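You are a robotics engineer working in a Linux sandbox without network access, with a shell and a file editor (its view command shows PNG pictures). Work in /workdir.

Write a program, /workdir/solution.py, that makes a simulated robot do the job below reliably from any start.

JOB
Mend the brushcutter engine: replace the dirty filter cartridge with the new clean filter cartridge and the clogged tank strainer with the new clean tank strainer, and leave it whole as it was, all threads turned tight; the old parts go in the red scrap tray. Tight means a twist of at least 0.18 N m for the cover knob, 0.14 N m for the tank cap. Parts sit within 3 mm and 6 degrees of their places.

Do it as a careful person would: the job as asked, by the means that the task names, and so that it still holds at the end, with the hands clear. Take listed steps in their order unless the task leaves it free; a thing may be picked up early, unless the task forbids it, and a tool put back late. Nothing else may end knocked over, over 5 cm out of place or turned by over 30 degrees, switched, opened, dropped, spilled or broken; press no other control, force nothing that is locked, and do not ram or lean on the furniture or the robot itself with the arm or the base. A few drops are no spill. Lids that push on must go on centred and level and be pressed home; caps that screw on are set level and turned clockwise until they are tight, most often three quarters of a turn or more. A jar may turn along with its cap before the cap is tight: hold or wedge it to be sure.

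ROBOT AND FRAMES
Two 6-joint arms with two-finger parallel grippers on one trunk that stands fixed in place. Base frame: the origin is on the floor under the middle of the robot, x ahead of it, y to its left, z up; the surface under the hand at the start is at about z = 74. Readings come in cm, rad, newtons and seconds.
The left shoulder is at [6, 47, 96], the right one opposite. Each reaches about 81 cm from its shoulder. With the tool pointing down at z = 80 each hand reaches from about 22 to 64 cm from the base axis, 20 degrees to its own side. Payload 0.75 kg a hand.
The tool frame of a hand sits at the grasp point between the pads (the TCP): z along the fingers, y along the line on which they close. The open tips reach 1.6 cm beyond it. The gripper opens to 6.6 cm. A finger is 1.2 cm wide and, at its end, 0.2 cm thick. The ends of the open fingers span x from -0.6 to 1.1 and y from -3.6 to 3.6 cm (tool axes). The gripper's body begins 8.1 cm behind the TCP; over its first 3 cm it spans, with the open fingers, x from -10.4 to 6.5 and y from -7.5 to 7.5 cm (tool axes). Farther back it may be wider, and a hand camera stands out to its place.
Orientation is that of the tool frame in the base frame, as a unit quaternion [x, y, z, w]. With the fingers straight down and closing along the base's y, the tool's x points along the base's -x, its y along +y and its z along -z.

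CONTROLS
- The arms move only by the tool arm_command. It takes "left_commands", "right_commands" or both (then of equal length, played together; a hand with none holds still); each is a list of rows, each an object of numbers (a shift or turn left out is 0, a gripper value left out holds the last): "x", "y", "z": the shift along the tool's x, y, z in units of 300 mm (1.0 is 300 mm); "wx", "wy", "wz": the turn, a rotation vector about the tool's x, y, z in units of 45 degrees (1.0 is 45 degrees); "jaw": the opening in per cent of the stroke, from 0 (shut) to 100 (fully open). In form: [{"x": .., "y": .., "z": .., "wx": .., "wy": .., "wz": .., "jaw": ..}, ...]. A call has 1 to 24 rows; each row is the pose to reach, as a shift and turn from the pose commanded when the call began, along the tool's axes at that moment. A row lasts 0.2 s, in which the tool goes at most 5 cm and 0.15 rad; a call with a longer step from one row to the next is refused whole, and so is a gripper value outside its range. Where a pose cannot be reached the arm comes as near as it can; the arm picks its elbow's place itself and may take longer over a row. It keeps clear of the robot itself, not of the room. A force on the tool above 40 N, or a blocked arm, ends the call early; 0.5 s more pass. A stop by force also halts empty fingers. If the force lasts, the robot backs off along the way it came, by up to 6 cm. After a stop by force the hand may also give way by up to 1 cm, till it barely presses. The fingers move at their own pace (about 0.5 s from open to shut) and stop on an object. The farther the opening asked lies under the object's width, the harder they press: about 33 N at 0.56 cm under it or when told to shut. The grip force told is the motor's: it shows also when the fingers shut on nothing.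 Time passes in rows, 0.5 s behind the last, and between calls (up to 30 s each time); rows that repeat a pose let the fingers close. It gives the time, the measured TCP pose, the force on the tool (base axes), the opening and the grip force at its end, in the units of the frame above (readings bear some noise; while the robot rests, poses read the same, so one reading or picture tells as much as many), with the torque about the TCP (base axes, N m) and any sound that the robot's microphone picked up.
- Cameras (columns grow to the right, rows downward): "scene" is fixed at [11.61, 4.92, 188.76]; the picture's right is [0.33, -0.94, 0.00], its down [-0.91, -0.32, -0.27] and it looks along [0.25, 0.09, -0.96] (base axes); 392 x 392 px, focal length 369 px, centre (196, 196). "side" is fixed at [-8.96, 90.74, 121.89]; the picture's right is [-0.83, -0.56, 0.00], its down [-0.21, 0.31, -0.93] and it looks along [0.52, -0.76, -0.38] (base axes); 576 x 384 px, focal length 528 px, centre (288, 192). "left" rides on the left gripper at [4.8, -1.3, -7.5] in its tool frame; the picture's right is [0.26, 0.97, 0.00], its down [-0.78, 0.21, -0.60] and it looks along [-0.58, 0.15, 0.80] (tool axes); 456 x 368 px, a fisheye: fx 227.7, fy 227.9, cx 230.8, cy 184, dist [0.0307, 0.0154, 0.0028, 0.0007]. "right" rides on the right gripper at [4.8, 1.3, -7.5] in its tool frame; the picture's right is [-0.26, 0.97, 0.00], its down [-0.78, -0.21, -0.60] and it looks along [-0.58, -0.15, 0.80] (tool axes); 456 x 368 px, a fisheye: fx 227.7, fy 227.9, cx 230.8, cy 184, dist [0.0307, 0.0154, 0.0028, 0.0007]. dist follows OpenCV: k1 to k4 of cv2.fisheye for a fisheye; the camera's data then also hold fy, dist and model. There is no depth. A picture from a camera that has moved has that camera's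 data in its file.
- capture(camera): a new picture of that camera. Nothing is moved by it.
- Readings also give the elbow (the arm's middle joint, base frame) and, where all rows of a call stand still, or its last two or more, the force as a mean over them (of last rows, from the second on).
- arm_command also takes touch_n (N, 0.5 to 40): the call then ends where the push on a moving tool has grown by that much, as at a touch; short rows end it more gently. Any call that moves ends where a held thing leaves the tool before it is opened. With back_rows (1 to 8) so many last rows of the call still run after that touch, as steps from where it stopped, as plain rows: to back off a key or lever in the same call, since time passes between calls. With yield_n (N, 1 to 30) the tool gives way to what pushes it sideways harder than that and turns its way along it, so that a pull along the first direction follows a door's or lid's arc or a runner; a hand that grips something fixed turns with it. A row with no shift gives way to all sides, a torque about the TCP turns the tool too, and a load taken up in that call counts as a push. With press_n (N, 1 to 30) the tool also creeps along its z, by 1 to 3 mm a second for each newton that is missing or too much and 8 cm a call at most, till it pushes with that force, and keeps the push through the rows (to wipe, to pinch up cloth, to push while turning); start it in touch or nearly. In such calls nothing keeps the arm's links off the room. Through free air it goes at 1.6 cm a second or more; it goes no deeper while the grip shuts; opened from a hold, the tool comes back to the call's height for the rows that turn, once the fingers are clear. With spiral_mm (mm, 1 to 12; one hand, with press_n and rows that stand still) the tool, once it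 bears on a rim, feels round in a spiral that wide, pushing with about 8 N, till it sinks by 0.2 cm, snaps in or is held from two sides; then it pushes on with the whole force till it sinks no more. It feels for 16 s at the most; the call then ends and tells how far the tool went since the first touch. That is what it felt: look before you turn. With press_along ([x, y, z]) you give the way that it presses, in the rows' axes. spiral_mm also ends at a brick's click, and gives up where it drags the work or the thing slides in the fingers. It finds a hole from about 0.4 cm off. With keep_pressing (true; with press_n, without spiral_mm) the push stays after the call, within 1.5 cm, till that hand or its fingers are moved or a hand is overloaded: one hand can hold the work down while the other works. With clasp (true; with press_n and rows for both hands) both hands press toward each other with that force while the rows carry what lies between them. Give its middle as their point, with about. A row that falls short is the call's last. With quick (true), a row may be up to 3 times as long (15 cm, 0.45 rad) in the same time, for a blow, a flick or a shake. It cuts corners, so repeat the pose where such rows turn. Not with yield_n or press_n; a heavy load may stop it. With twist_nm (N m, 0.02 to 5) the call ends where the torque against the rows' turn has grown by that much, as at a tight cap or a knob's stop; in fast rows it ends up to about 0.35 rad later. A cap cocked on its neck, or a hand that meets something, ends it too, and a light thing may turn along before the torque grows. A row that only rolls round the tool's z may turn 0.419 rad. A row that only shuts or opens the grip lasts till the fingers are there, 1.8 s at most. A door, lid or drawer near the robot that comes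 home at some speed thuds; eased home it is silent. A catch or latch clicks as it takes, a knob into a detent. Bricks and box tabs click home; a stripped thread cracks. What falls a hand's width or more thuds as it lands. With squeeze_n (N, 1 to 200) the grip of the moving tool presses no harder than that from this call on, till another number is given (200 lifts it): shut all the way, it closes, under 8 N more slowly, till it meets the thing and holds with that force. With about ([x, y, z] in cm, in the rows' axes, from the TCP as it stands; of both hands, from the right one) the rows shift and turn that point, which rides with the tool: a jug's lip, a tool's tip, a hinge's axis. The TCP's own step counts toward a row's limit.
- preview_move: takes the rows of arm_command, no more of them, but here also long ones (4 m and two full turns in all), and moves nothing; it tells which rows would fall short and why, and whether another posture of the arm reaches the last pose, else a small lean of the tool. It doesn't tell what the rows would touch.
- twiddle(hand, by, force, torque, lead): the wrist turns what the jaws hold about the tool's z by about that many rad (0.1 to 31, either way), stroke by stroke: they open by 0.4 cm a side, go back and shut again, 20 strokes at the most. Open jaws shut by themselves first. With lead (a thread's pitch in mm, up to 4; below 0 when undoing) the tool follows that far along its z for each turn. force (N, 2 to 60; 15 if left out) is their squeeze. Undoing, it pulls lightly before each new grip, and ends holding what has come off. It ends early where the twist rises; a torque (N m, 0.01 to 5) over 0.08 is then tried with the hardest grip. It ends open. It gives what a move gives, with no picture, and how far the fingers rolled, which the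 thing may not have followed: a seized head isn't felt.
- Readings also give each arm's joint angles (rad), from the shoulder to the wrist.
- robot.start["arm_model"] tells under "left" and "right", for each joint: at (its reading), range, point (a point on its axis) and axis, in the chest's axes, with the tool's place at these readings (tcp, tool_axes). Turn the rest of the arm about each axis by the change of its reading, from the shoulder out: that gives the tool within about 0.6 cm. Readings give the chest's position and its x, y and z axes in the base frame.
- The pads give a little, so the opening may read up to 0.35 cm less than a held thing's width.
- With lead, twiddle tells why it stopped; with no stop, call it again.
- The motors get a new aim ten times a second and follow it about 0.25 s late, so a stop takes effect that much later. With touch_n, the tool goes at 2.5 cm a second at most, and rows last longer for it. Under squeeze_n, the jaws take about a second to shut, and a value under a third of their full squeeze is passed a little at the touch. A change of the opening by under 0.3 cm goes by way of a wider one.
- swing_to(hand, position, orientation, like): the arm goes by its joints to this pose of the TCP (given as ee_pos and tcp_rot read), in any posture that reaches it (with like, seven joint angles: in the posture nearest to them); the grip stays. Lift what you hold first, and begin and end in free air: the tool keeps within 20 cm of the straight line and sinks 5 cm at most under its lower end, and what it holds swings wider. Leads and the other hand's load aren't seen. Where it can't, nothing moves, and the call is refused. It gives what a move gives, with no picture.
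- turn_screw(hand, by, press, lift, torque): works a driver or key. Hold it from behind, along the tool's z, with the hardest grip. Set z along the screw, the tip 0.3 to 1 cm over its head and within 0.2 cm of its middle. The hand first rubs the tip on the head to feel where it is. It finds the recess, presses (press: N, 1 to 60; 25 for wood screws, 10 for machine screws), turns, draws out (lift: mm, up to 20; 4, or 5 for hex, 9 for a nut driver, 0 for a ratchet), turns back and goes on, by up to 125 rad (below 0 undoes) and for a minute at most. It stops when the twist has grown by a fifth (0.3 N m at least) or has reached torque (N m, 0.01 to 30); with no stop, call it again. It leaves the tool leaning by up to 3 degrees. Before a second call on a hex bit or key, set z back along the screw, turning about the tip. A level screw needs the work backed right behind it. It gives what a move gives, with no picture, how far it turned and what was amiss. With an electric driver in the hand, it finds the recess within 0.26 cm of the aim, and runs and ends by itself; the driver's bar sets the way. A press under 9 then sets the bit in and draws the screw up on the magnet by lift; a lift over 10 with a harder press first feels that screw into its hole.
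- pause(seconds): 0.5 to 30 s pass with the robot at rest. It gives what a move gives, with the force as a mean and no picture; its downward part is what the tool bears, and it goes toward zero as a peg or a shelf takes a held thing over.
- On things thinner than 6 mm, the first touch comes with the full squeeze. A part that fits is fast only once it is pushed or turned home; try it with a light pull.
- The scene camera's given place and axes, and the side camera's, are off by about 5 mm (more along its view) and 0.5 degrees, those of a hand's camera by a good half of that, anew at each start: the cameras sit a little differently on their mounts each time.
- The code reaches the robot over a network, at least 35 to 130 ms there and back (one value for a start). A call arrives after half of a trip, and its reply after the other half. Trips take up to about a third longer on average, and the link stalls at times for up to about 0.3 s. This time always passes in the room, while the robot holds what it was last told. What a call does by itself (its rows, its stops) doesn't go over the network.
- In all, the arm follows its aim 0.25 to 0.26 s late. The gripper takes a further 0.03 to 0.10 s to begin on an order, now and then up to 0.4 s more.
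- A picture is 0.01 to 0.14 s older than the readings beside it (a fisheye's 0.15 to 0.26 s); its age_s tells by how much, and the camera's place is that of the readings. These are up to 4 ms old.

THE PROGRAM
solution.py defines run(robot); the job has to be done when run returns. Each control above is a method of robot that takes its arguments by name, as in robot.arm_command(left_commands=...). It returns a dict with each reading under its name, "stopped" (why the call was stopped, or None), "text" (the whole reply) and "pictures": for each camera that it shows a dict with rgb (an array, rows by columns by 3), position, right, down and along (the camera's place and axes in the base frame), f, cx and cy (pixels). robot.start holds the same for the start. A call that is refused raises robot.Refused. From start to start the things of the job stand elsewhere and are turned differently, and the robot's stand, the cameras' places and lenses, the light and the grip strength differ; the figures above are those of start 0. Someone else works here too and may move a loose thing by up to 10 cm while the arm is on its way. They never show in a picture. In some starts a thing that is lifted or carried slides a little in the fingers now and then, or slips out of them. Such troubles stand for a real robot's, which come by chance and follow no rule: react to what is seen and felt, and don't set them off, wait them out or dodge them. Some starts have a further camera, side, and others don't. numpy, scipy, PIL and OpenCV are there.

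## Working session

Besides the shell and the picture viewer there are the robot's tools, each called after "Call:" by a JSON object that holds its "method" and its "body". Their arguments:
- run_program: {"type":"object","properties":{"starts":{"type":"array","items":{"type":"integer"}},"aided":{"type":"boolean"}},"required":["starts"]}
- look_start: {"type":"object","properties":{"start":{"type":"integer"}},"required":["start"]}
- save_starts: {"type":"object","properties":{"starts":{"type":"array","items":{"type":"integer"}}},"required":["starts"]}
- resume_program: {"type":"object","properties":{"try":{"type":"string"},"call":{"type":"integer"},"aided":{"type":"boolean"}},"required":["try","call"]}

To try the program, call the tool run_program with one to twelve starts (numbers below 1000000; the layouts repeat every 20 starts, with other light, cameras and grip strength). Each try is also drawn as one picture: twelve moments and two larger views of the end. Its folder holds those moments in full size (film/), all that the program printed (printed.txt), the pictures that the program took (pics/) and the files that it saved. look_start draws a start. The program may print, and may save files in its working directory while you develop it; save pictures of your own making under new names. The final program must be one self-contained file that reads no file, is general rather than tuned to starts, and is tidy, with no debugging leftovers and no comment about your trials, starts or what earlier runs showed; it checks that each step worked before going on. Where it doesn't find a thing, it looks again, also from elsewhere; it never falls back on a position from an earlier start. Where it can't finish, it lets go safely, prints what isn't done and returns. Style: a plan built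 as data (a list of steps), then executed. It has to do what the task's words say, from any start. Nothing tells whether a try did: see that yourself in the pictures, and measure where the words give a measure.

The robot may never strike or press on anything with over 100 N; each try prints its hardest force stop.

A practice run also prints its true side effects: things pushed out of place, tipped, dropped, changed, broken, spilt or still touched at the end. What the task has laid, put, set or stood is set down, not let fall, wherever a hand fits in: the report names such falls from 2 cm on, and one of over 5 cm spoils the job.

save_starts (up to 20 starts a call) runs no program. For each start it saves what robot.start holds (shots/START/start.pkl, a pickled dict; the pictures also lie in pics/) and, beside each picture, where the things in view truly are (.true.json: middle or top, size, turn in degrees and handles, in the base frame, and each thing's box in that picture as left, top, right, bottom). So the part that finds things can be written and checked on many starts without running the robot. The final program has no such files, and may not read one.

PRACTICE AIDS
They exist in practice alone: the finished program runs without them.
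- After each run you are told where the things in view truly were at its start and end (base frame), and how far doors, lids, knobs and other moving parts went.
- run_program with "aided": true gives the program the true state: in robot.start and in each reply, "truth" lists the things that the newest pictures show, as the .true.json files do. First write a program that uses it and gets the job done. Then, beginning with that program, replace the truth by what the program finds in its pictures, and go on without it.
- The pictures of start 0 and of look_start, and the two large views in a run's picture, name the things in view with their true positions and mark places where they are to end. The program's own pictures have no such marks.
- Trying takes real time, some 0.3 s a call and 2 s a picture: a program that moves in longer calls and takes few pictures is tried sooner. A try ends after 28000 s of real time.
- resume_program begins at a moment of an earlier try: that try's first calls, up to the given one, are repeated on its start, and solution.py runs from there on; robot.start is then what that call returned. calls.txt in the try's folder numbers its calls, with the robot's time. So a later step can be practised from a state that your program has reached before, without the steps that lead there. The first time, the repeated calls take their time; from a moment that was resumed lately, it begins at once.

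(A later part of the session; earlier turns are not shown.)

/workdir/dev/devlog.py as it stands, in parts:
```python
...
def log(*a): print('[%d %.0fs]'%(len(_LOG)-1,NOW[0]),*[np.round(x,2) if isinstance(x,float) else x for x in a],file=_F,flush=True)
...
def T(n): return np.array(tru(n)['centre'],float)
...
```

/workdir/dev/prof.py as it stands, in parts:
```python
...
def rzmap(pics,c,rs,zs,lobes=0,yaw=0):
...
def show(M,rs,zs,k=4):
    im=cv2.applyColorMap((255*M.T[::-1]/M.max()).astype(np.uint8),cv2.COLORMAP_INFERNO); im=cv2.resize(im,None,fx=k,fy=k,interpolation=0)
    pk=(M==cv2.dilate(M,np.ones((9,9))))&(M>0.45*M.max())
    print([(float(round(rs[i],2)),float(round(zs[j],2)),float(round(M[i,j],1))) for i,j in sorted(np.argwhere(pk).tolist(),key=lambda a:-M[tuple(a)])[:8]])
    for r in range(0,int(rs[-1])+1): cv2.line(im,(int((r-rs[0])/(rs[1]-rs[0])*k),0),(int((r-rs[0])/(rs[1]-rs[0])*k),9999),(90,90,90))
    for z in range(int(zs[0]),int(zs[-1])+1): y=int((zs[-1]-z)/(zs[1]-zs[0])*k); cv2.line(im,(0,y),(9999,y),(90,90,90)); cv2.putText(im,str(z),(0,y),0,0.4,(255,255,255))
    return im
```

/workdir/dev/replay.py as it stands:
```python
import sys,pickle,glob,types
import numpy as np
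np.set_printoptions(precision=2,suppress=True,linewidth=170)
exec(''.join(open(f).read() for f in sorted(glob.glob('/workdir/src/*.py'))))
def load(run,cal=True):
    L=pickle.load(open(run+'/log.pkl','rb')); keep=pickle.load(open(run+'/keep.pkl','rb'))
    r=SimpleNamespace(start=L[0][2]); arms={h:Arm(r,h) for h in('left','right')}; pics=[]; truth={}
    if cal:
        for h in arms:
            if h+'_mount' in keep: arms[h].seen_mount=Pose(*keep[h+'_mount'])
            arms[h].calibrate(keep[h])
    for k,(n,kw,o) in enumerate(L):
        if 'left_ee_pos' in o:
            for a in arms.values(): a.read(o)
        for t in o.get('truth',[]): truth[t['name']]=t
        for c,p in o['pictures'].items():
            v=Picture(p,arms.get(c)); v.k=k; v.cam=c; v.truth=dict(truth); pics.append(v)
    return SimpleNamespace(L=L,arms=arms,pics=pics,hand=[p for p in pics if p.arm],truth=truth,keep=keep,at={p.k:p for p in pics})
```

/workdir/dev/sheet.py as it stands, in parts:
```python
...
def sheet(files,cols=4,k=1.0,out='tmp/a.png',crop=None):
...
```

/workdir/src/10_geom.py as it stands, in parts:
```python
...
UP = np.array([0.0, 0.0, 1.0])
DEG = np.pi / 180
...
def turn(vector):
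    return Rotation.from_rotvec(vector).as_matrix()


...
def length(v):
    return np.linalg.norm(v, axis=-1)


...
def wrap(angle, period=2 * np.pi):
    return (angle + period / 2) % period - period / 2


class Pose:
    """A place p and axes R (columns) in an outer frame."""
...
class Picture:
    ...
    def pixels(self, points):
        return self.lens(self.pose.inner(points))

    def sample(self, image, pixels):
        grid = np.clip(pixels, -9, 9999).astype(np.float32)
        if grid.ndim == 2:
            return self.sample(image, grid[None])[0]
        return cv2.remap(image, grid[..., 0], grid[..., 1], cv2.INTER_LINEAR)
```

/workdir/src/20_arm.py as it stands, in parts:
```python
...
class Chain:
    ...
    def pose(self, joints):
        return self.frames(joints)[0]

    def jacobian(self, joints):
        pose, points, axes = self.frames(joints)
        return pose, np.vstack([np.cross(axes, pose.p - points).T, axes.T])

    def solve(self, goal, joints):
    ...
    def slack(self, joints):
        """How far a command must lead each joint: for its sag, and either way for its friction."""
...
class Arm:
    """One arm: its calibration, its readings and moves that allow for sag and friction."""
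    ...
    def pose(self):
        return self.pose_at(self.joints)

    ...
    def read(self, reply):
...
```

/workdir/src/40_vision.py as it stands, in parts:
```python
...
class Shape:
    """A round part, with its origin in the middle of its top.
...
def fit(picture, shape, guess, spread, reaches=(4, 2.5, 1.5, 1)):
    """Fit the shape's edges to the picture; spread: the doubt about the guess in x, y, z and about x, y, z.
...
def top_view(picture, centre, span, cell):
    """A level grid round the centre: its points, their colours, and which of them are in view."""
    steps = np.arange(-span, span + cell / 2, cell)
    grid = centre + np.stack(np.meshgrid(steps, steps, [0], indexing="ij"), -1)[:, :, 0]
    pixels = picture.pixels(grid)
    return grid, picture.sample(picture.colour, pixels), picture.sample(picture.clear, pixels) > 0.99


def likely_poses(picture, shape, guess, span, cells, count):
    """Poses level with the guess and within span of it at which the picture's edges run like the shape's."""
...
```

```bash
cd /workdir && cat > dev/dyn.py <<'E'
import sys; sys.path.insert(0,'/workdir/dev')
from replay import *
def series(run,side):
    L=pickle.load(open(run+'/log.pkl','rb')); a=Arm(SimpleNamespace(start=L[0][2]),side); out=[]
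    cmd=a.command; qc=a.joints.copy()
    for k,(n,kw,o) in enumerate(L):
        if 'left_ee_pos' not in o: continue
        rows=kw.get(side+'_commands',[]); a.read(o); Q=[]
        for r in rows:
            c=cmd*Pose(30*np.array([r['x'],r['y'],r['z']]),turn(np.pi/4*np.array([r['wx'],r['wy'],r['wz']]))); qc=a.chain.solve(c,qc); Q.append(qc)
        if rows: cmd=c
        p,J=a.chain.jacobian(a.joints); tau=J.T@np.r_[a.force/100,a.torque]
        out.append(SimpleNamespace(k=k,n=n,q=a.joints.copy(),qc=qc.copy(),tau=tau,Q=Q,t=o['t'],p=p,kw=kw,op=a.opening,slack=a.chain.slack(a.joints),J=J,stopped=o['stopped']))
        if o['stopped'] and rows: cmd=p; qc=a.joints.copy()
    return out
if __name__=='__main__':
    for s in series(sys.argv[1],sys.argv[2]):
        if int(sys.argv[3])<=s.k<=int(sys.argv[4]): print(s.k,s.t,len(s.Q),'q',s.q/DEG,'lead',(s.qc-s.q)/DEG,'tau',s.tau,s.op)
    print(np.array(s.slack)/DEG)
E
python dev/dyn.py runs/009_start9 right 304 340 | sed 's/  */ /g'
```

```text
304 404.4 11 q [ 39.07 43.44 52.49 21.02 65.75 -49.79] lead [-0.26 -0.53 -0.98 0.47 0.77 0.02] tau [ 1.13 0.87 1.24 0.01 0.73 -0.06] 3.29
305 405.4 1 q [ 38.89 43.48 52.43 21.31 66.13 -50.02] lead [-0.07 -0.58 -0.93 0.19 0.39 0.25] tau [ 0.07 0.66 1.6 -0.24 1.13 -0.01] 6.6
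306 407.4 7 q [ 50.3 43.16 52.7 -17.31 66.18 51.28] lead [-0.06 -0.75 -0.63 -0.3 -0.06 0.08] tau [0.01 0.39 1.58 0.22 1.27 0.01] 6.6
307 408.6 0 q [ 50.3 43.17 52.67 -17.31 66.16 51.28] lead [-0.06 -0.76 -0.61 -0.3 -0.04 0.08] tau [-0.56 0.12 1.46 0.04 1.32 0.01] 6.6
309 409.7 1 q [ 50.27 43.71 51.63 -17.31 66.3 51.11] lead [-0.13 -1. -0.15 -0.29 -0.54 0.16] tau [-0.72 0.37 1.19 -0.07 1.01 -0.01] 6.6
310 410.6 1 q [ 50.22 43.5 52.51 -17.29 65.74 51.11] lead [-0.1 -2.76 0.4 -0.35 -0.23 0.26] tau [ 0.64 -0.74 -2.34 -0.08 -1.93 -0. ] 6.6
311 412.4 1 q [ 50.36 43.22 53.12 -17.49 65.37 51.62] lead [-0.24 -2.48 -0.21 -0.15 0.14 -0.26] tau [ 0.38 -0.25 -1.53 -0.01 -1.46 0.01] 3.23
312 415.3 11 q [ 38.9 43.47 52.72 20.8 66.19 -50.19] lead [-0.35 -0.79 -0.95 0.53 0.23 0.01] tau [ 1.01 -0.08 1.58 -0.2 1.46 -0.11] 3.08
313 416.1 1 q [ 38.75 43.1 53.56 21.41 65.41 -50.71] lead [-0.16 -1.85 0.77 0.09 -0.07 0.12] tau [-0.34 -2.7 -3.78 0.25 -2.26 -0.1 ] 3.09
314 416.9 1 q [ 38.78 43.79 52.13 21.08 66.84 -50.59] lead [-0.16 -0.76 -1.45 0.11 0.25 0.78] tau [ 0.79 -0.41 1.27 -0.05 1.29 -0.09] 3.09
315 417.7 1 q [ 38.77 43.46 52.79 21.2 66.16 -50.48] lead [-0.12 -1.83 0.36 0.15 -0.09 0.27] tau [-1.29 -2.74 -3.59 0.01 -2.11 -0.03] 3.08
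316 418.6 1 q [ 38.79 44.28 51.12 20.91 67.79 -50.48] lead [-0.2 -0.98 -1.46 0.18 -0. 0.93] tau [ 0.91 0.23 2.41 -0.17 2.13 -0.08] 3.09
317 419.6 1 q [ 38.64 44.38 50.39 20.92 67.99 -49.79] lead [-0.05 -1.08 -0.74 0.16 -0.2 0.24] tau [ 0.49 0.64 1.51 -0.07 1.23 -0.01] 6.55
318 421.6 7 q [ 50.16 43.37 51.92 -17.6 66.59 51.11] lead [-0.08 -0.83 -0.66 0.04 -0.03 -0.04] tau [-0.81 0.85 2.28 0.08 1.77 0.03] 6.55
319 422.8 0 q [ 50.17 43.41 51.8 -17.6 66.68 51.11] lead [-0.09 -0.88 -0.54 0.04 -0.12 -0.04] tau [-0.58 0.48 1.68 0.04 1.34 -0.01] 6.55
321 424.0 1 q [ 50.18 43.43 52.88 -17.19 65.58 51.28] lead [-0.02 -2.18 -0.5 0.13 0.19 -0.03] tau [ 0.43 -0.82 -2.3 -0.2 -1.79 -0.05] 6.55
322 424.9 1 q [ 50.18 43.37 51.71 -17.07 66.7 50.88] lead [-0.01 -2.47 -0.85 -0.47 0.02 0.25] tau [ 0.09 1.3 0.49 0.12 -0.2 -0.02] 6.55
323 426.7 1 q [ 50.2 43.31 51.67 -17.07 66.69 50.99] lead [-0.03 -2.41 -0.81 -0.47 0.03 0.13] tau [-0.19 0.42 -0.65 -0.15 -0.84 0. ] 3.13
324 429.6 11 q [ 39.09 43.34 51.79 20.63 66.68 -49.27] lead [-0.3 -0.46 -1.27 0.31 0.53 -0.3 ] tau [ 0.76 0.52 1.74 -0.06 1.41 -0.03] 3.11
325 430.4 1 q [ 39.02 43.06 52.52 21.03 65.94 -49.9 ] lead [-0.22 -1.43 0.35 0.07 0.22 -0.08] tau [-0.43 -3.52 -3.9 0.41 -2.04 -0. ] 3.1
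326 431.2 1 q [ 39. 43.79 50.7 20.79 67.48 -49.39] lead [-0.17 -0.64 -1.18 0.02 0.4 0.14] tau [ 0.31 0.87 2.36 -0.15 1.88 0.04] 3.1
327 432.1 1 q [ 38.99 43.3 52.1 21.02 66.31 -49.79] lead [-0.19 -1.76 0.48 0.02 0.22 -0.05] tau [-0.27 -3.21 -3.98 0.41 -2.3 -0.06] 3.1
328 432.9 1 q [ 38.99 43.81 50.11 20.67 68.03 -49.22] lead [-0.15 -0.52 -1.26 0.07 0.33 0.18] tau [-0.12 1.09 2.49 -0.32 1.9 0.02] 3.1
329 433.9 1 q [ 38.98 44.18 49.31 20.61 68.62 -49.22] lead [-0.14 -0.88 -0.46 0.13 -0.27 0.18] tau [0.67 0.2 1.89 0.02 1.78 0.05] 6.6
330 435.9 7 q [ 50.18 43.28 52.38 -17.6 65.87 51.28] lead [ 0.02 -0.68 -0.78 -0.28 0.08 0.17] tau [-0.25 0.78 2.01 0.23 1.52 0.04] 6.6
331 437.1 0 q [ 50.18 43.31 52.31 -17.59 65.89 51.28] lead [ 0.02 -0.71 -0.71 -0.28 0.06 0.17] tau [-1.02 0.53 1.57 -0.08 1.23 -0. ] 6.6
333 438.2 1 q [ 50.17 43.32 52.47 -17.31 65.99 51.28] lead [ 0.13 -1.96 0.31 -0.07 -0.25 0.27] tau [ 0.12 -1.02 -1.8 -0.21 -1.26 -0.04] 6.6
334 440.1 1 q [ 50.51 43.31 53.48 -17.07 65.57 51.62] lead [-0.2 -1.96 -0.7 -0.31 0.17 -0.07] tau [ 1.41 -0.38 -1.29 0.35 -1.03 0.01] 3.15
335 442.9 11 q [ 39.11 43.31 52.89 19.89 66.01 -49.79] lead [-0.54 -0.8 -1.06 0.47 -0.12 -0.47] tau [ 1.01 1.67 3.25 -0.17 2.36 -0. ] 3.08
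336 443.8 1 q [ 38.88 42.81 54.67 20.63 64.47 -50.82] lead [-0.29 -2.08 0.64 0.01 -0.18 -0.07] tau [-0.22 -2.5 -3.33 0.33 -1.9 -0.05] 3.08
337 444.6 1 q [ 38.89 42.87 53.41 20.39 65.63 -50.42] lead [-0.26 -0.73 -1.08 -0.03 0.11 0.17] tau [ 1.18 0.99 2.47 0.06 1.89 -0.01] 3.08
338 445.4 1 q [ 38.94 42.91 54.48 20.52 64.69 -50.42] lead [-0.26 -2.28 0.76 0.05 -0.27 -0.32] tau [-0.14 -1.85 -3.14 0.42 -1.95 0.04] 3.08
339 446.2 1 q [ 38.98 43.4 53.21 20.21 65.85 -50.31] lead [-0.25 -1.12 -1.29 0.07 0.11 0.26] tau [ 0.2 0.98 2.78 -0.28 2.16 0.02] 3.08
340 447.0 1 q [ 38.92 43.42 51.63 20. 66.91 -49.68] lead [-0.19 -2.3 -0.09 0. -0.49 0.1 ] tau [-0.51 0.74 0.1 -0.13 -0.25 0.03] 3.08
[[ 0. -1.3 -0.33 -0.12 -0.13 0. ]
 [ 0.1 0.86 0.47 0.24 0.25 0.15]]
```

```bash
cd /workdir && cat > tmp/t.py <<'E'
import sys; sys.path.insert(0,'dev')
from replay import *; from sheet import sheet
import warnings; warnings.simplefilter('ignore')
ims=[]
for run in ['009_start%d'%k for k in(0,1,2,3,6,9)]+['006_start%d'%k for k in(4,7,8,12,17)]:
    r=load('runs/'+run); ps=[p for p in r.hand if p.k<=r.keep['nsurvey']]
    V=[top_view(p,np.array([45,8,74.]),48,0.2) for p in ps]
    C=np.array([np.where(v[2][...,None],v[1],np.nan) for v in V]); M=np.nan_to_num(np.nanmedian(C,0)).astype(np.uint8)
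    for s in r.keep['spots']:
        if s[2]>75: cv2.circle(M,(int((s[1]+40)/0.2),int((s[0]+3)/0.2)),2,(0,0,255) if s[2]<80 else (0,255,255),-1)
    im=M[80:390][::-1,::-1,::-1].copy(); cv2.putText(im,run,(5,15),0,0.5,(0,255,255),1); ims.append(im)
sheet(ims,3,1)
E
python tmp/t.py
```

```text
(no output)
```

View /workdir/tmp/a.png

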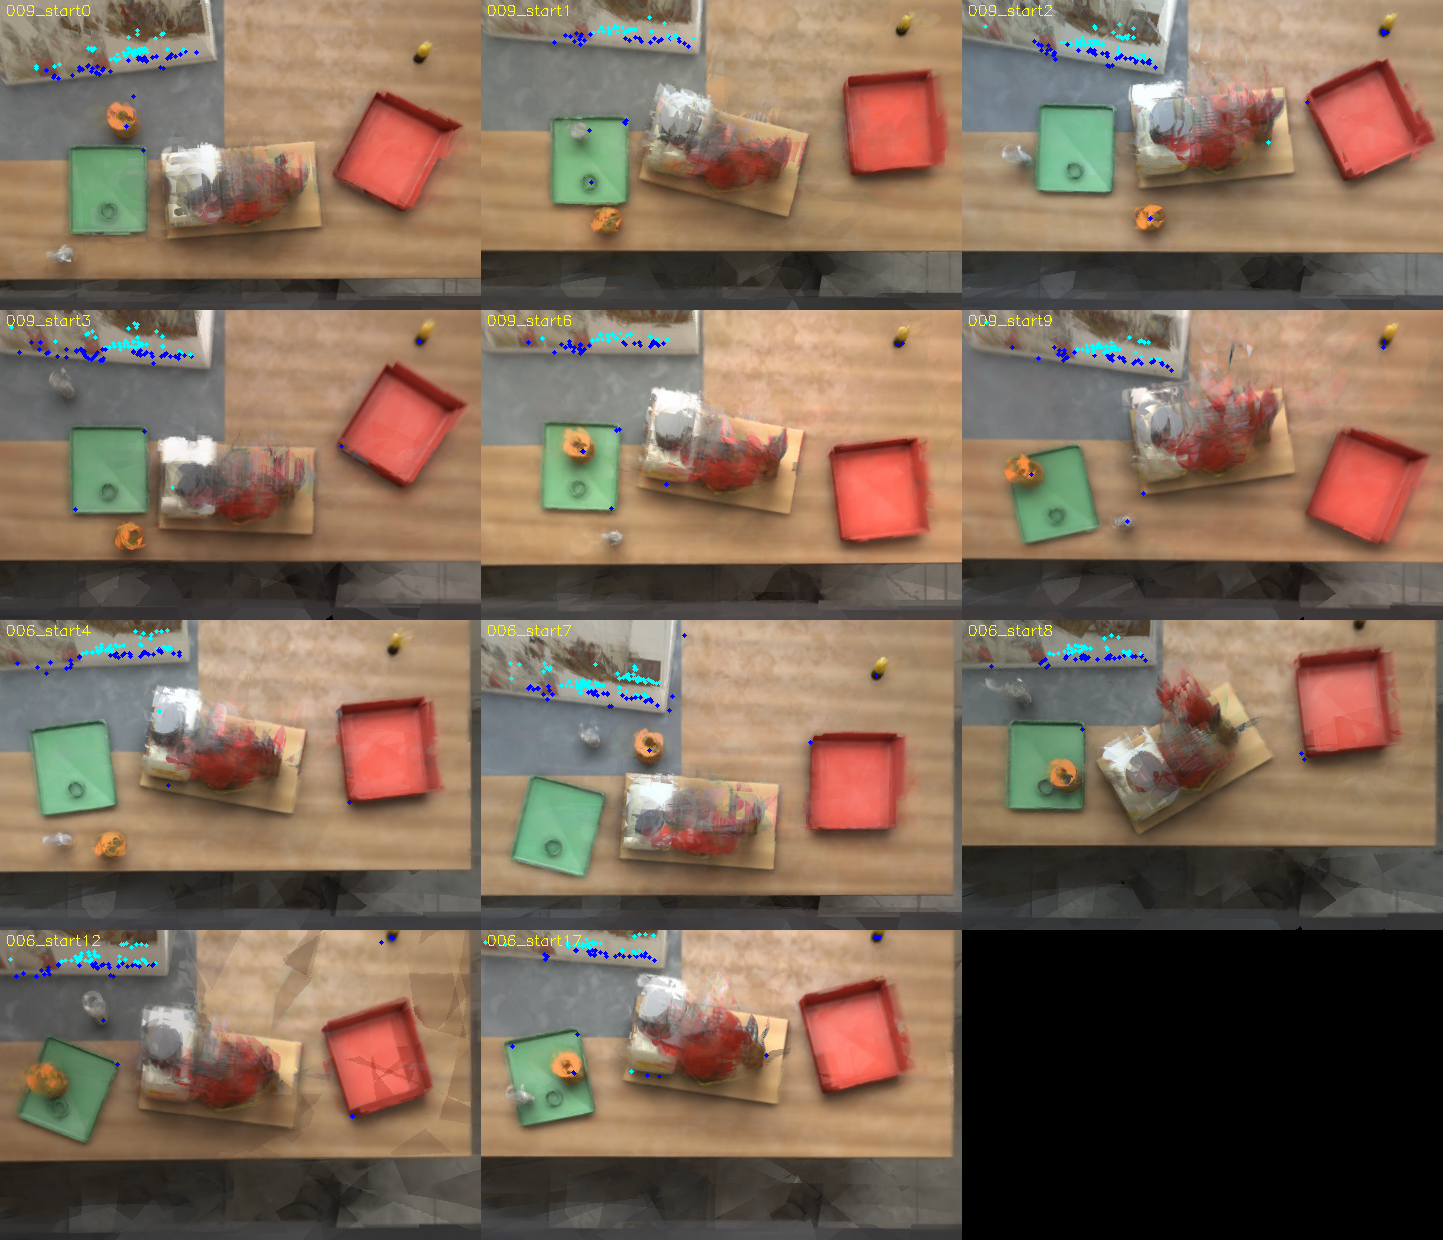

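```bash
cd /workdir && cat > tmp/t.py <<'E'
import sys; sys.path.insert(0,'dev')
from prof import *; from sheet import sheet
r=load('runs/009_start9'); ims=[]
rs=np.arange(0.1,5,0.04); zs=np.arange(81,92,0.08)
ims.append(show(rzmap([r.at[k] for k in(457,461,464)],np.array([49.4,-3.92,0]),rs,zs),rs,zs,3))
def crop(p,c,h=75):
    u=p.pixels(np.array(c,float)); return cv2.resize(cv2.getRectSubPix(p.rgb[...,::-1].copy(),(2*h,2*h),tuple(u)),(410,410),interpolation=cv2.INTER_CUBIC)
ims+=[crop(r.at[k],[49.4,-3.9,87]) for k in(457,464,427)]
q=load('runs/009_start1'); zs=np.arange(80,86,0.05); rs=np.arange(0.1,3.5,0.03)
ims.append(show(rzmap([q.at[k] for k in(165,171,174,178,182) if length(q.at[k].pose.p[:2]-(44,18))<12],np.array([44.53,18.14,0]),rs,zs),rs,zs,3))
ims+=[crop(q.at[k],[44.5,18.1,84],50) for k in(165,178)]
q=load('runs/009_start2'); ims+=[crop(p,[44.6,16.4,84],50) for p in q.hand if 160<p.k<180][1:2]
q=load('runs/009_start6'); ims+=[crop(p,[45.9,18.2,84],50) for p in q.hand if 160<p.k<180][1:2]
ims+=[crop(r.at[347],[49.4,-3.9,90],50),crop(r.at[452],[32,23.3,76],30),crop(r.at[485],[49.4,-3.9,86],60)]
sheet(ims,4)
E
python tmp/t.py
```

```text
[(0.18, 91.0, 4.1), (3.9, 83.16, 3.9), (2.98, 83.88, 3.6), (0.26, 84.92, 2.8), (0.86, 83.96, 2.7), (0.82, 85.0, 2.4)]
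[(1.3, 83.65, 9.1)]
```

View /workdir/tmp/a.png

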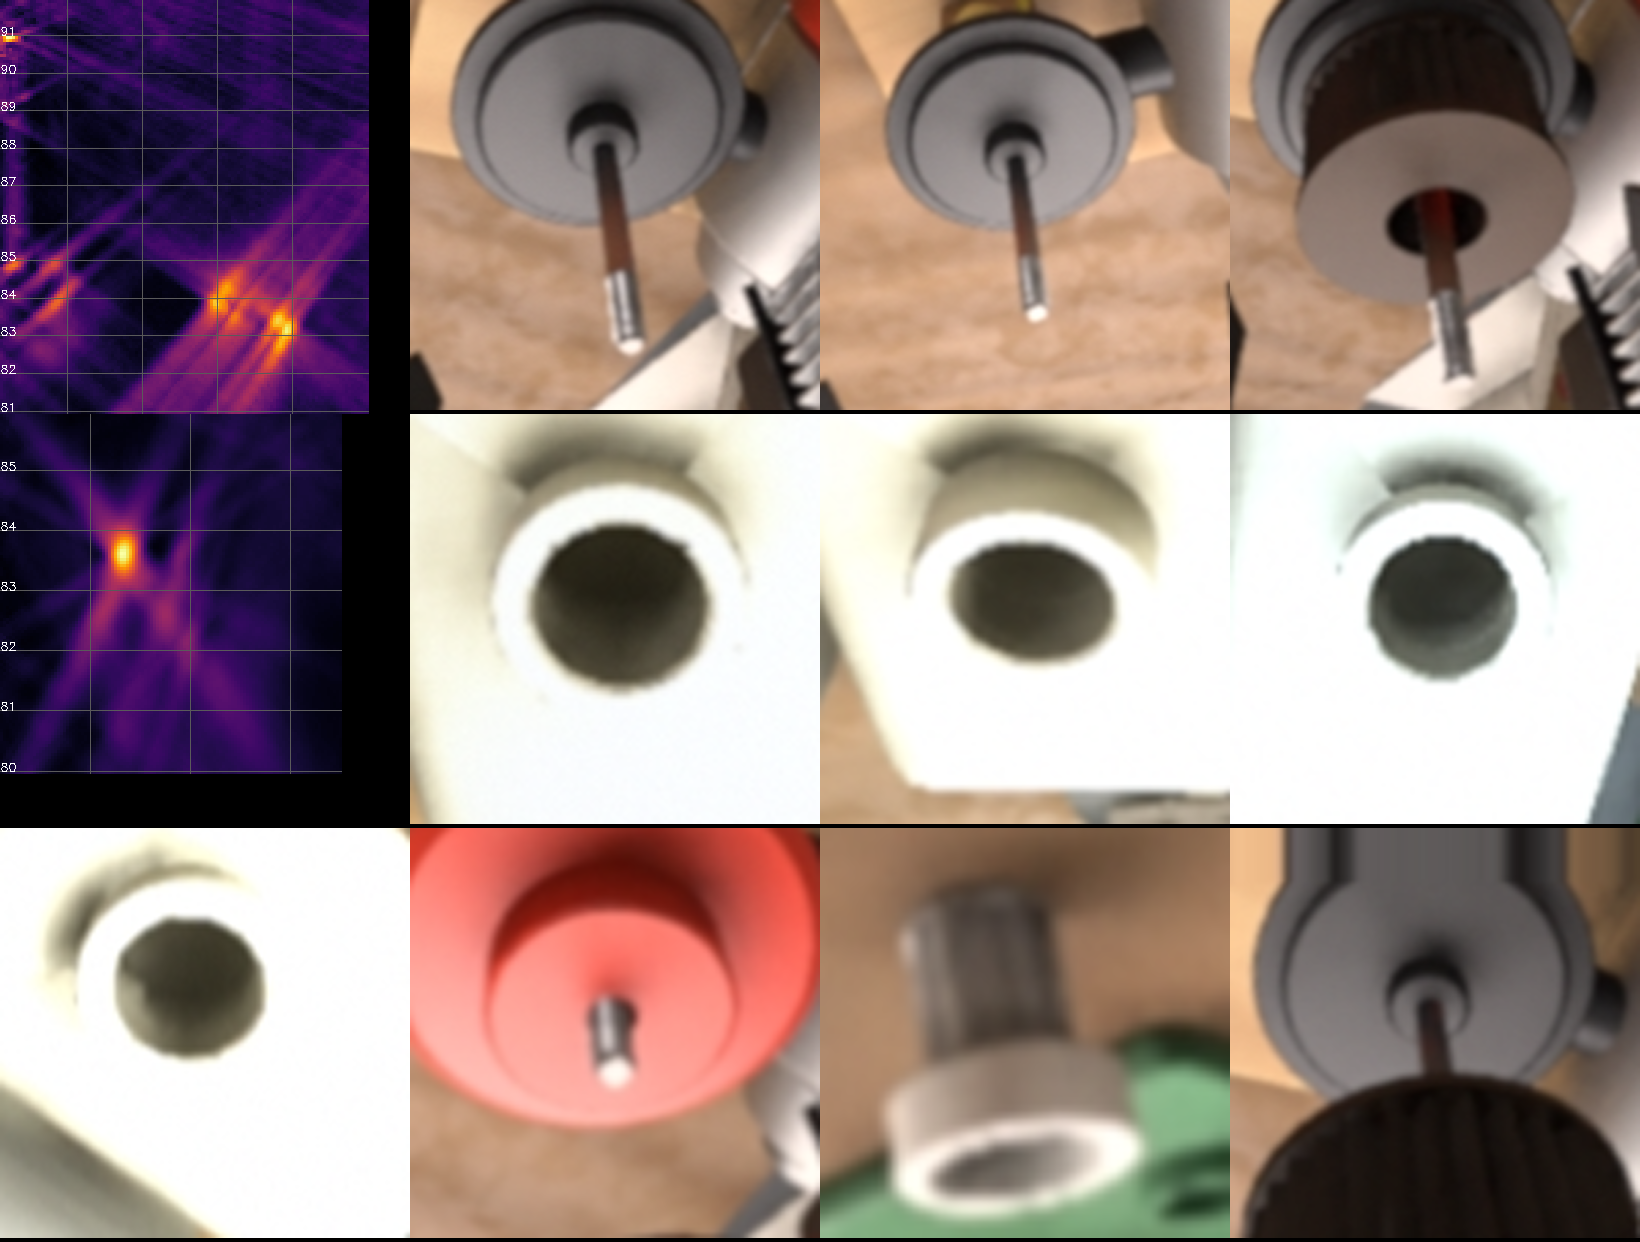

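```bash
cd /workdir && cat > tmp/t.py <<'E'
import sys; sys.path.insert(0,'dev')
from replay import *
from multiprocessing import Pool
cv2.setNumThreads(1)
SH={'cover knob':(Shape([(1.46,0),(0.29,0),(1.55,-0.2)],0.1),0.85),'tank cap':(Shape([(2.6,-0.25),(2.4,0),(2.6,-3)]),1.5),'filter cover':(Shape([(3.22,-1.65),(3.62,-2.05),(1.82,0),(1.82,-1.5)]),1.2)}
for n in('clean','dirty'): SH[n+' filter cartridge']=(Shape([(2.7,0),(0.97,0)]),1.85)
for n in('clean','clogged'): SH[n+' tank strainer']=(Shape([(1.75,0),(1.32,0)]),1.53)
def hsv(c): return cv2.cvtColor(np.float32(c).reshape(1,1,3)/255,cv2.COLOR_RGB2HSV)[0,0]
def job(run):
    r=load(run); out=[]; a=np.linspace(0,6.28,24)
    for p in r.hand[::2]:
        for n,(sh,rad) in SH.items():
            t=p.truth.get(n)
            if not t: continue
            c=np.array(t['centre'],float); c[2]=t['foot_top_z'][1]
            if length(p.pose.p-c)>38 or p.sample(p.clear,p.pixels(c[None]))[0]<1: continue
            f=[fit(p,sh,g,(1,1,.3,.003,.003,1)) for g in likely_poses(p,sh,Pose(c),1,24,1)]
            if f and f[0].score>0.5:
                out.append((n,*hsv(np.median(p.sample(p.colour,p.pixels(f[0].p+rad*np.c_[np.cos(a),np.sin(a),0*a])),0)),f[0].score))
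        for q in([33,-10,74],[33,5,74],[34,52,74]):
            u=p.pixels(np.array([q],float))
            if p.sample(p.clear,u)[0]>=1 and length(p.pose.p[:2]-q[:2])<15 and r.truth['brushcutter engine']['centre'][0]>44: out.append(('wood',*hsv(p.sample(p.colour,u)[0]),0))
        if 'red scrap tray' in p.truth:
            q=np.array(p.truth['red scrap tray']['centre'])-UP; u=p.pixels(q[None])
            if p.sample(p.clear,u)[0]>=1 and length(p.pose.p[:2]-q[:2])<25: out.append(('tray',*hsv(p.sample(p.colour,u)[0]),0))
    return out
O=sum(Pool(2).map(job,glob.glob('runs/00[6-9]*')),[])
for n in sorted({o[0] for o in O}):
    A=np.array([o[1:] for o in O if o[0]==n]); A[:,0]=wrap(A[:,0],360); print(n,len(A),*[np.percentile(A[:,k],[0,3,50,97,100]) for k in range(4)])
E
python tmp/t.py
```

```text
clean filter cartridge 68 [23.41 23.53 26.3  31.63 33.04] [0.38 0.52 0.68 0.79 0.81] [0.83 0.85 1.   1.   1.  ] [0.81 0.87 1.   1.   1.  ]
clean tank strainer 45 [-177.53 -168.88   60.    180.    180.  ] [0.   0.   0.01 0.06 0.09] [0.81 0.83 1.   1.   1.  ] [0.55 0.59 0.82 1.   1.  ]
clogged tank strainer 33 [32.88 32.94 35.17 40.31 41.98] [0.12 0.23 0.37 0.52 0.53] [0.39 0.4  0.68 0.89 0.94] [0.63 0.67 0.77 0.94 0.94]
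cover knob 119 [-178.84 -162.19   -7.25  147.85  169.89] [0.   0.   0.04 0.1  0.12] [0.19 0.21 0.45 1.   1.  ] [0.51 0.51 0.62 0.73 0.78]
dirty filter cartridge 6 [18.18 18.33 19.57 22.4  22.55] [0.23 0.23 0.27 0.34 0.34] [0.32 0.33 0.47 0.59 0.6 ] [0.75 0.75 0.82 0.95 0.96]
filter cover 142 [-153.44 -121.81    4.78   17.2    74.71] [0.   0.02 0.39 0.63 0.71] [0.13 0.14 0.23 0.99 1.  ] [0.52 0.53 0.62 0.72 0.83]
tank cap 134 [-172.11 -159.53 -142.36  103.72  166.65] [0.   0.   0.04 0.18 0.19] [0.16 0.23 0.39 0.78 0.94] [0.5  0.64 0.75 0.84 0.88]
tray 47 [4.24 4.33 6.   7.44 7.5 ] [0.42 0.45 0.59 0.65 0.66] [0.82 0.88 0.95 1.   1.  ] [0. 0. 0. 0. 0.]
wood 86 [-149.38   18.07   29.87   33.67   34.51] [0.16 0.27 0.4  0.47 0.51] [0.12 0.52 0.66 0.77 0.81] [0. 0. 0. 0. 0.]
```

```bash
cd /workdir && python - <<'E'
import pickle
for s in range(20):
    d=pickle.load(open(f'shots/{s}/start.pkl','rb')); print(s,d['left_ee_pos'],d['right_ee_pos'],d['chest position'],d['left_tcp_rot'],d['left_grip_width'])
E
cat > tmp/t.py <<'E'
import sys; sys.path.insert(0,'dev')
from replay import *; from sheet import sheet
r=load('runs/009_start9'); q=load('runs/009_start1'); ims=[]
for p in (r.at[347],r.at[439],r.at[408],q.at[145]):
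    im=p.rgb[...,::-1].copy(); c,_=cv2.findContours((p.clear>0).astype(np.uint8),cv2.RETR_LIST,1); cv2.drawContours(im,c,-1,(0,255,0),1); ims.append(im)
sheet(ims,4,0.8)
E
python tmp/t.py
```

```text
0 [28.17, 21.39, 113.13] [34.29, -8.09, 104.0] [0.01, -0.0, 96.0] [0.001, 1.0, 0.005, -0.004] 6.58
1 [25.97, 12.75, 110.28] [33.29, -11.64, 104.04] [-0.02, 0.01, 95.98] [0.001, 1.0, 0.006, -0.004] 6.58
2 [30.59, 17.71, 109.24] [28.31, -5.45, 106.83] [0.01, -0.02, 96.02] [0.001, 1.0, 0.006, -0.005] 6.6
3 [32.9, 25.85, 111.05] [28.43, -4.72, 106.71] [0.01, -0.01, 96.0] [0.001, 1.0, 0.004, -0.005] 6.58
4 [30.16, 18.56, 111.09] [37.46, -65.03, 103.08] [0.01, -0.01, 96.01] [0.002, 1.0, 0.006, -0.004] 6.6
5 [34.36, 23.73, 106.6] [37.83, -64.38, 102.83] [0.0, 0.0, 96.02] [0.002, 1.0, 0.004, -0.005] 6.6
6 [28.86, 20.5, 114.48] [27.72, -7.96, 108.08] [-0.0, 0.01, 96.0] [0.001, 1.0, 0.005, -0.004] 6.61
7 [33.75, 24.62, 110.49] [28.37, -4.91, 104.01] [0.0, -0.0, 95.98] [0.0, 1.0, 0.004, -0.006] 6.6
8 [35.14, 22.58, 104.14] [37.34, -65.26, 103.04] [0.0, -0.01, 95.98] [0.001, 1.0, 0.004, -0.006] 6.6
9 [32.53, 13.78, 104.04] [33.85, -9.82, 103.95] [0.0, 0.0, 96.01] [0.002, 1.0, 0.007, -0.004] 6.61
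10 [27.87, 21.87, 113.61] [33.81, -10.13, 104.0] [-0.01, -0.01, 95.99] [0.001, 1.0, 0.004, -0.004] 6.58
11 [33.21, 25.32, 104.12] [28.37, -5.01, 104.0] [0.01, -0.01, 96.01] [0.0, 1.0, 0.004, -0.006] 6.59
12 [29.92, 18.86, 109.67] [36.96, -65.86, 103.18] [0.01, 0.02, 96.0] [0.002, 1.0, 0.005, -0.004] 6.63
13 [31.43, 16.25, 104.09] [33.34, -11.46, 104.03] [-0.0, 0.01, 95.99] [0.001, 1.0, 0.007, -0.004] 6.6
14 [28.46, 21.07, 112.84] [27.94, -7.2, 108.77] [0.0, 0.01, 96.01] [0.001, 1.0, 0.004, -0.005] 6.61
15 [30.3, 18.25, 109.5] [32.85, -12.74, 104.01] [0.02, 0.0, 96.02] [0.001, 1.0, 0.006, -0.005] 6.61
16 [33.55, 25.02, 110.98] [34.18, -8.61, 103.99] [0.01, -0.0, 96.02] [0.0, 1.0, 0.004, -0.005] 6.61
17 [33.22, 25.32, 107.86] [37.39, -65.1, 103.04] [0.01, -0.02, 96.01] [0.002, 1.0, 0.004, -0.004] 6.6
18 [26.14, 12.48, 109.93] [34.5, -7.23, 103.94] [-0.01, -0.0, 96.01] [0.001, 1.0, 0.007, -0.003] 6.6
19 [39.29, 22.93, 104.04] [28.34, -5.24, 106.49] [-0.01, 0.01, 96.0] [0.002, 1.0, 0.005, -0.006] 6.59
```

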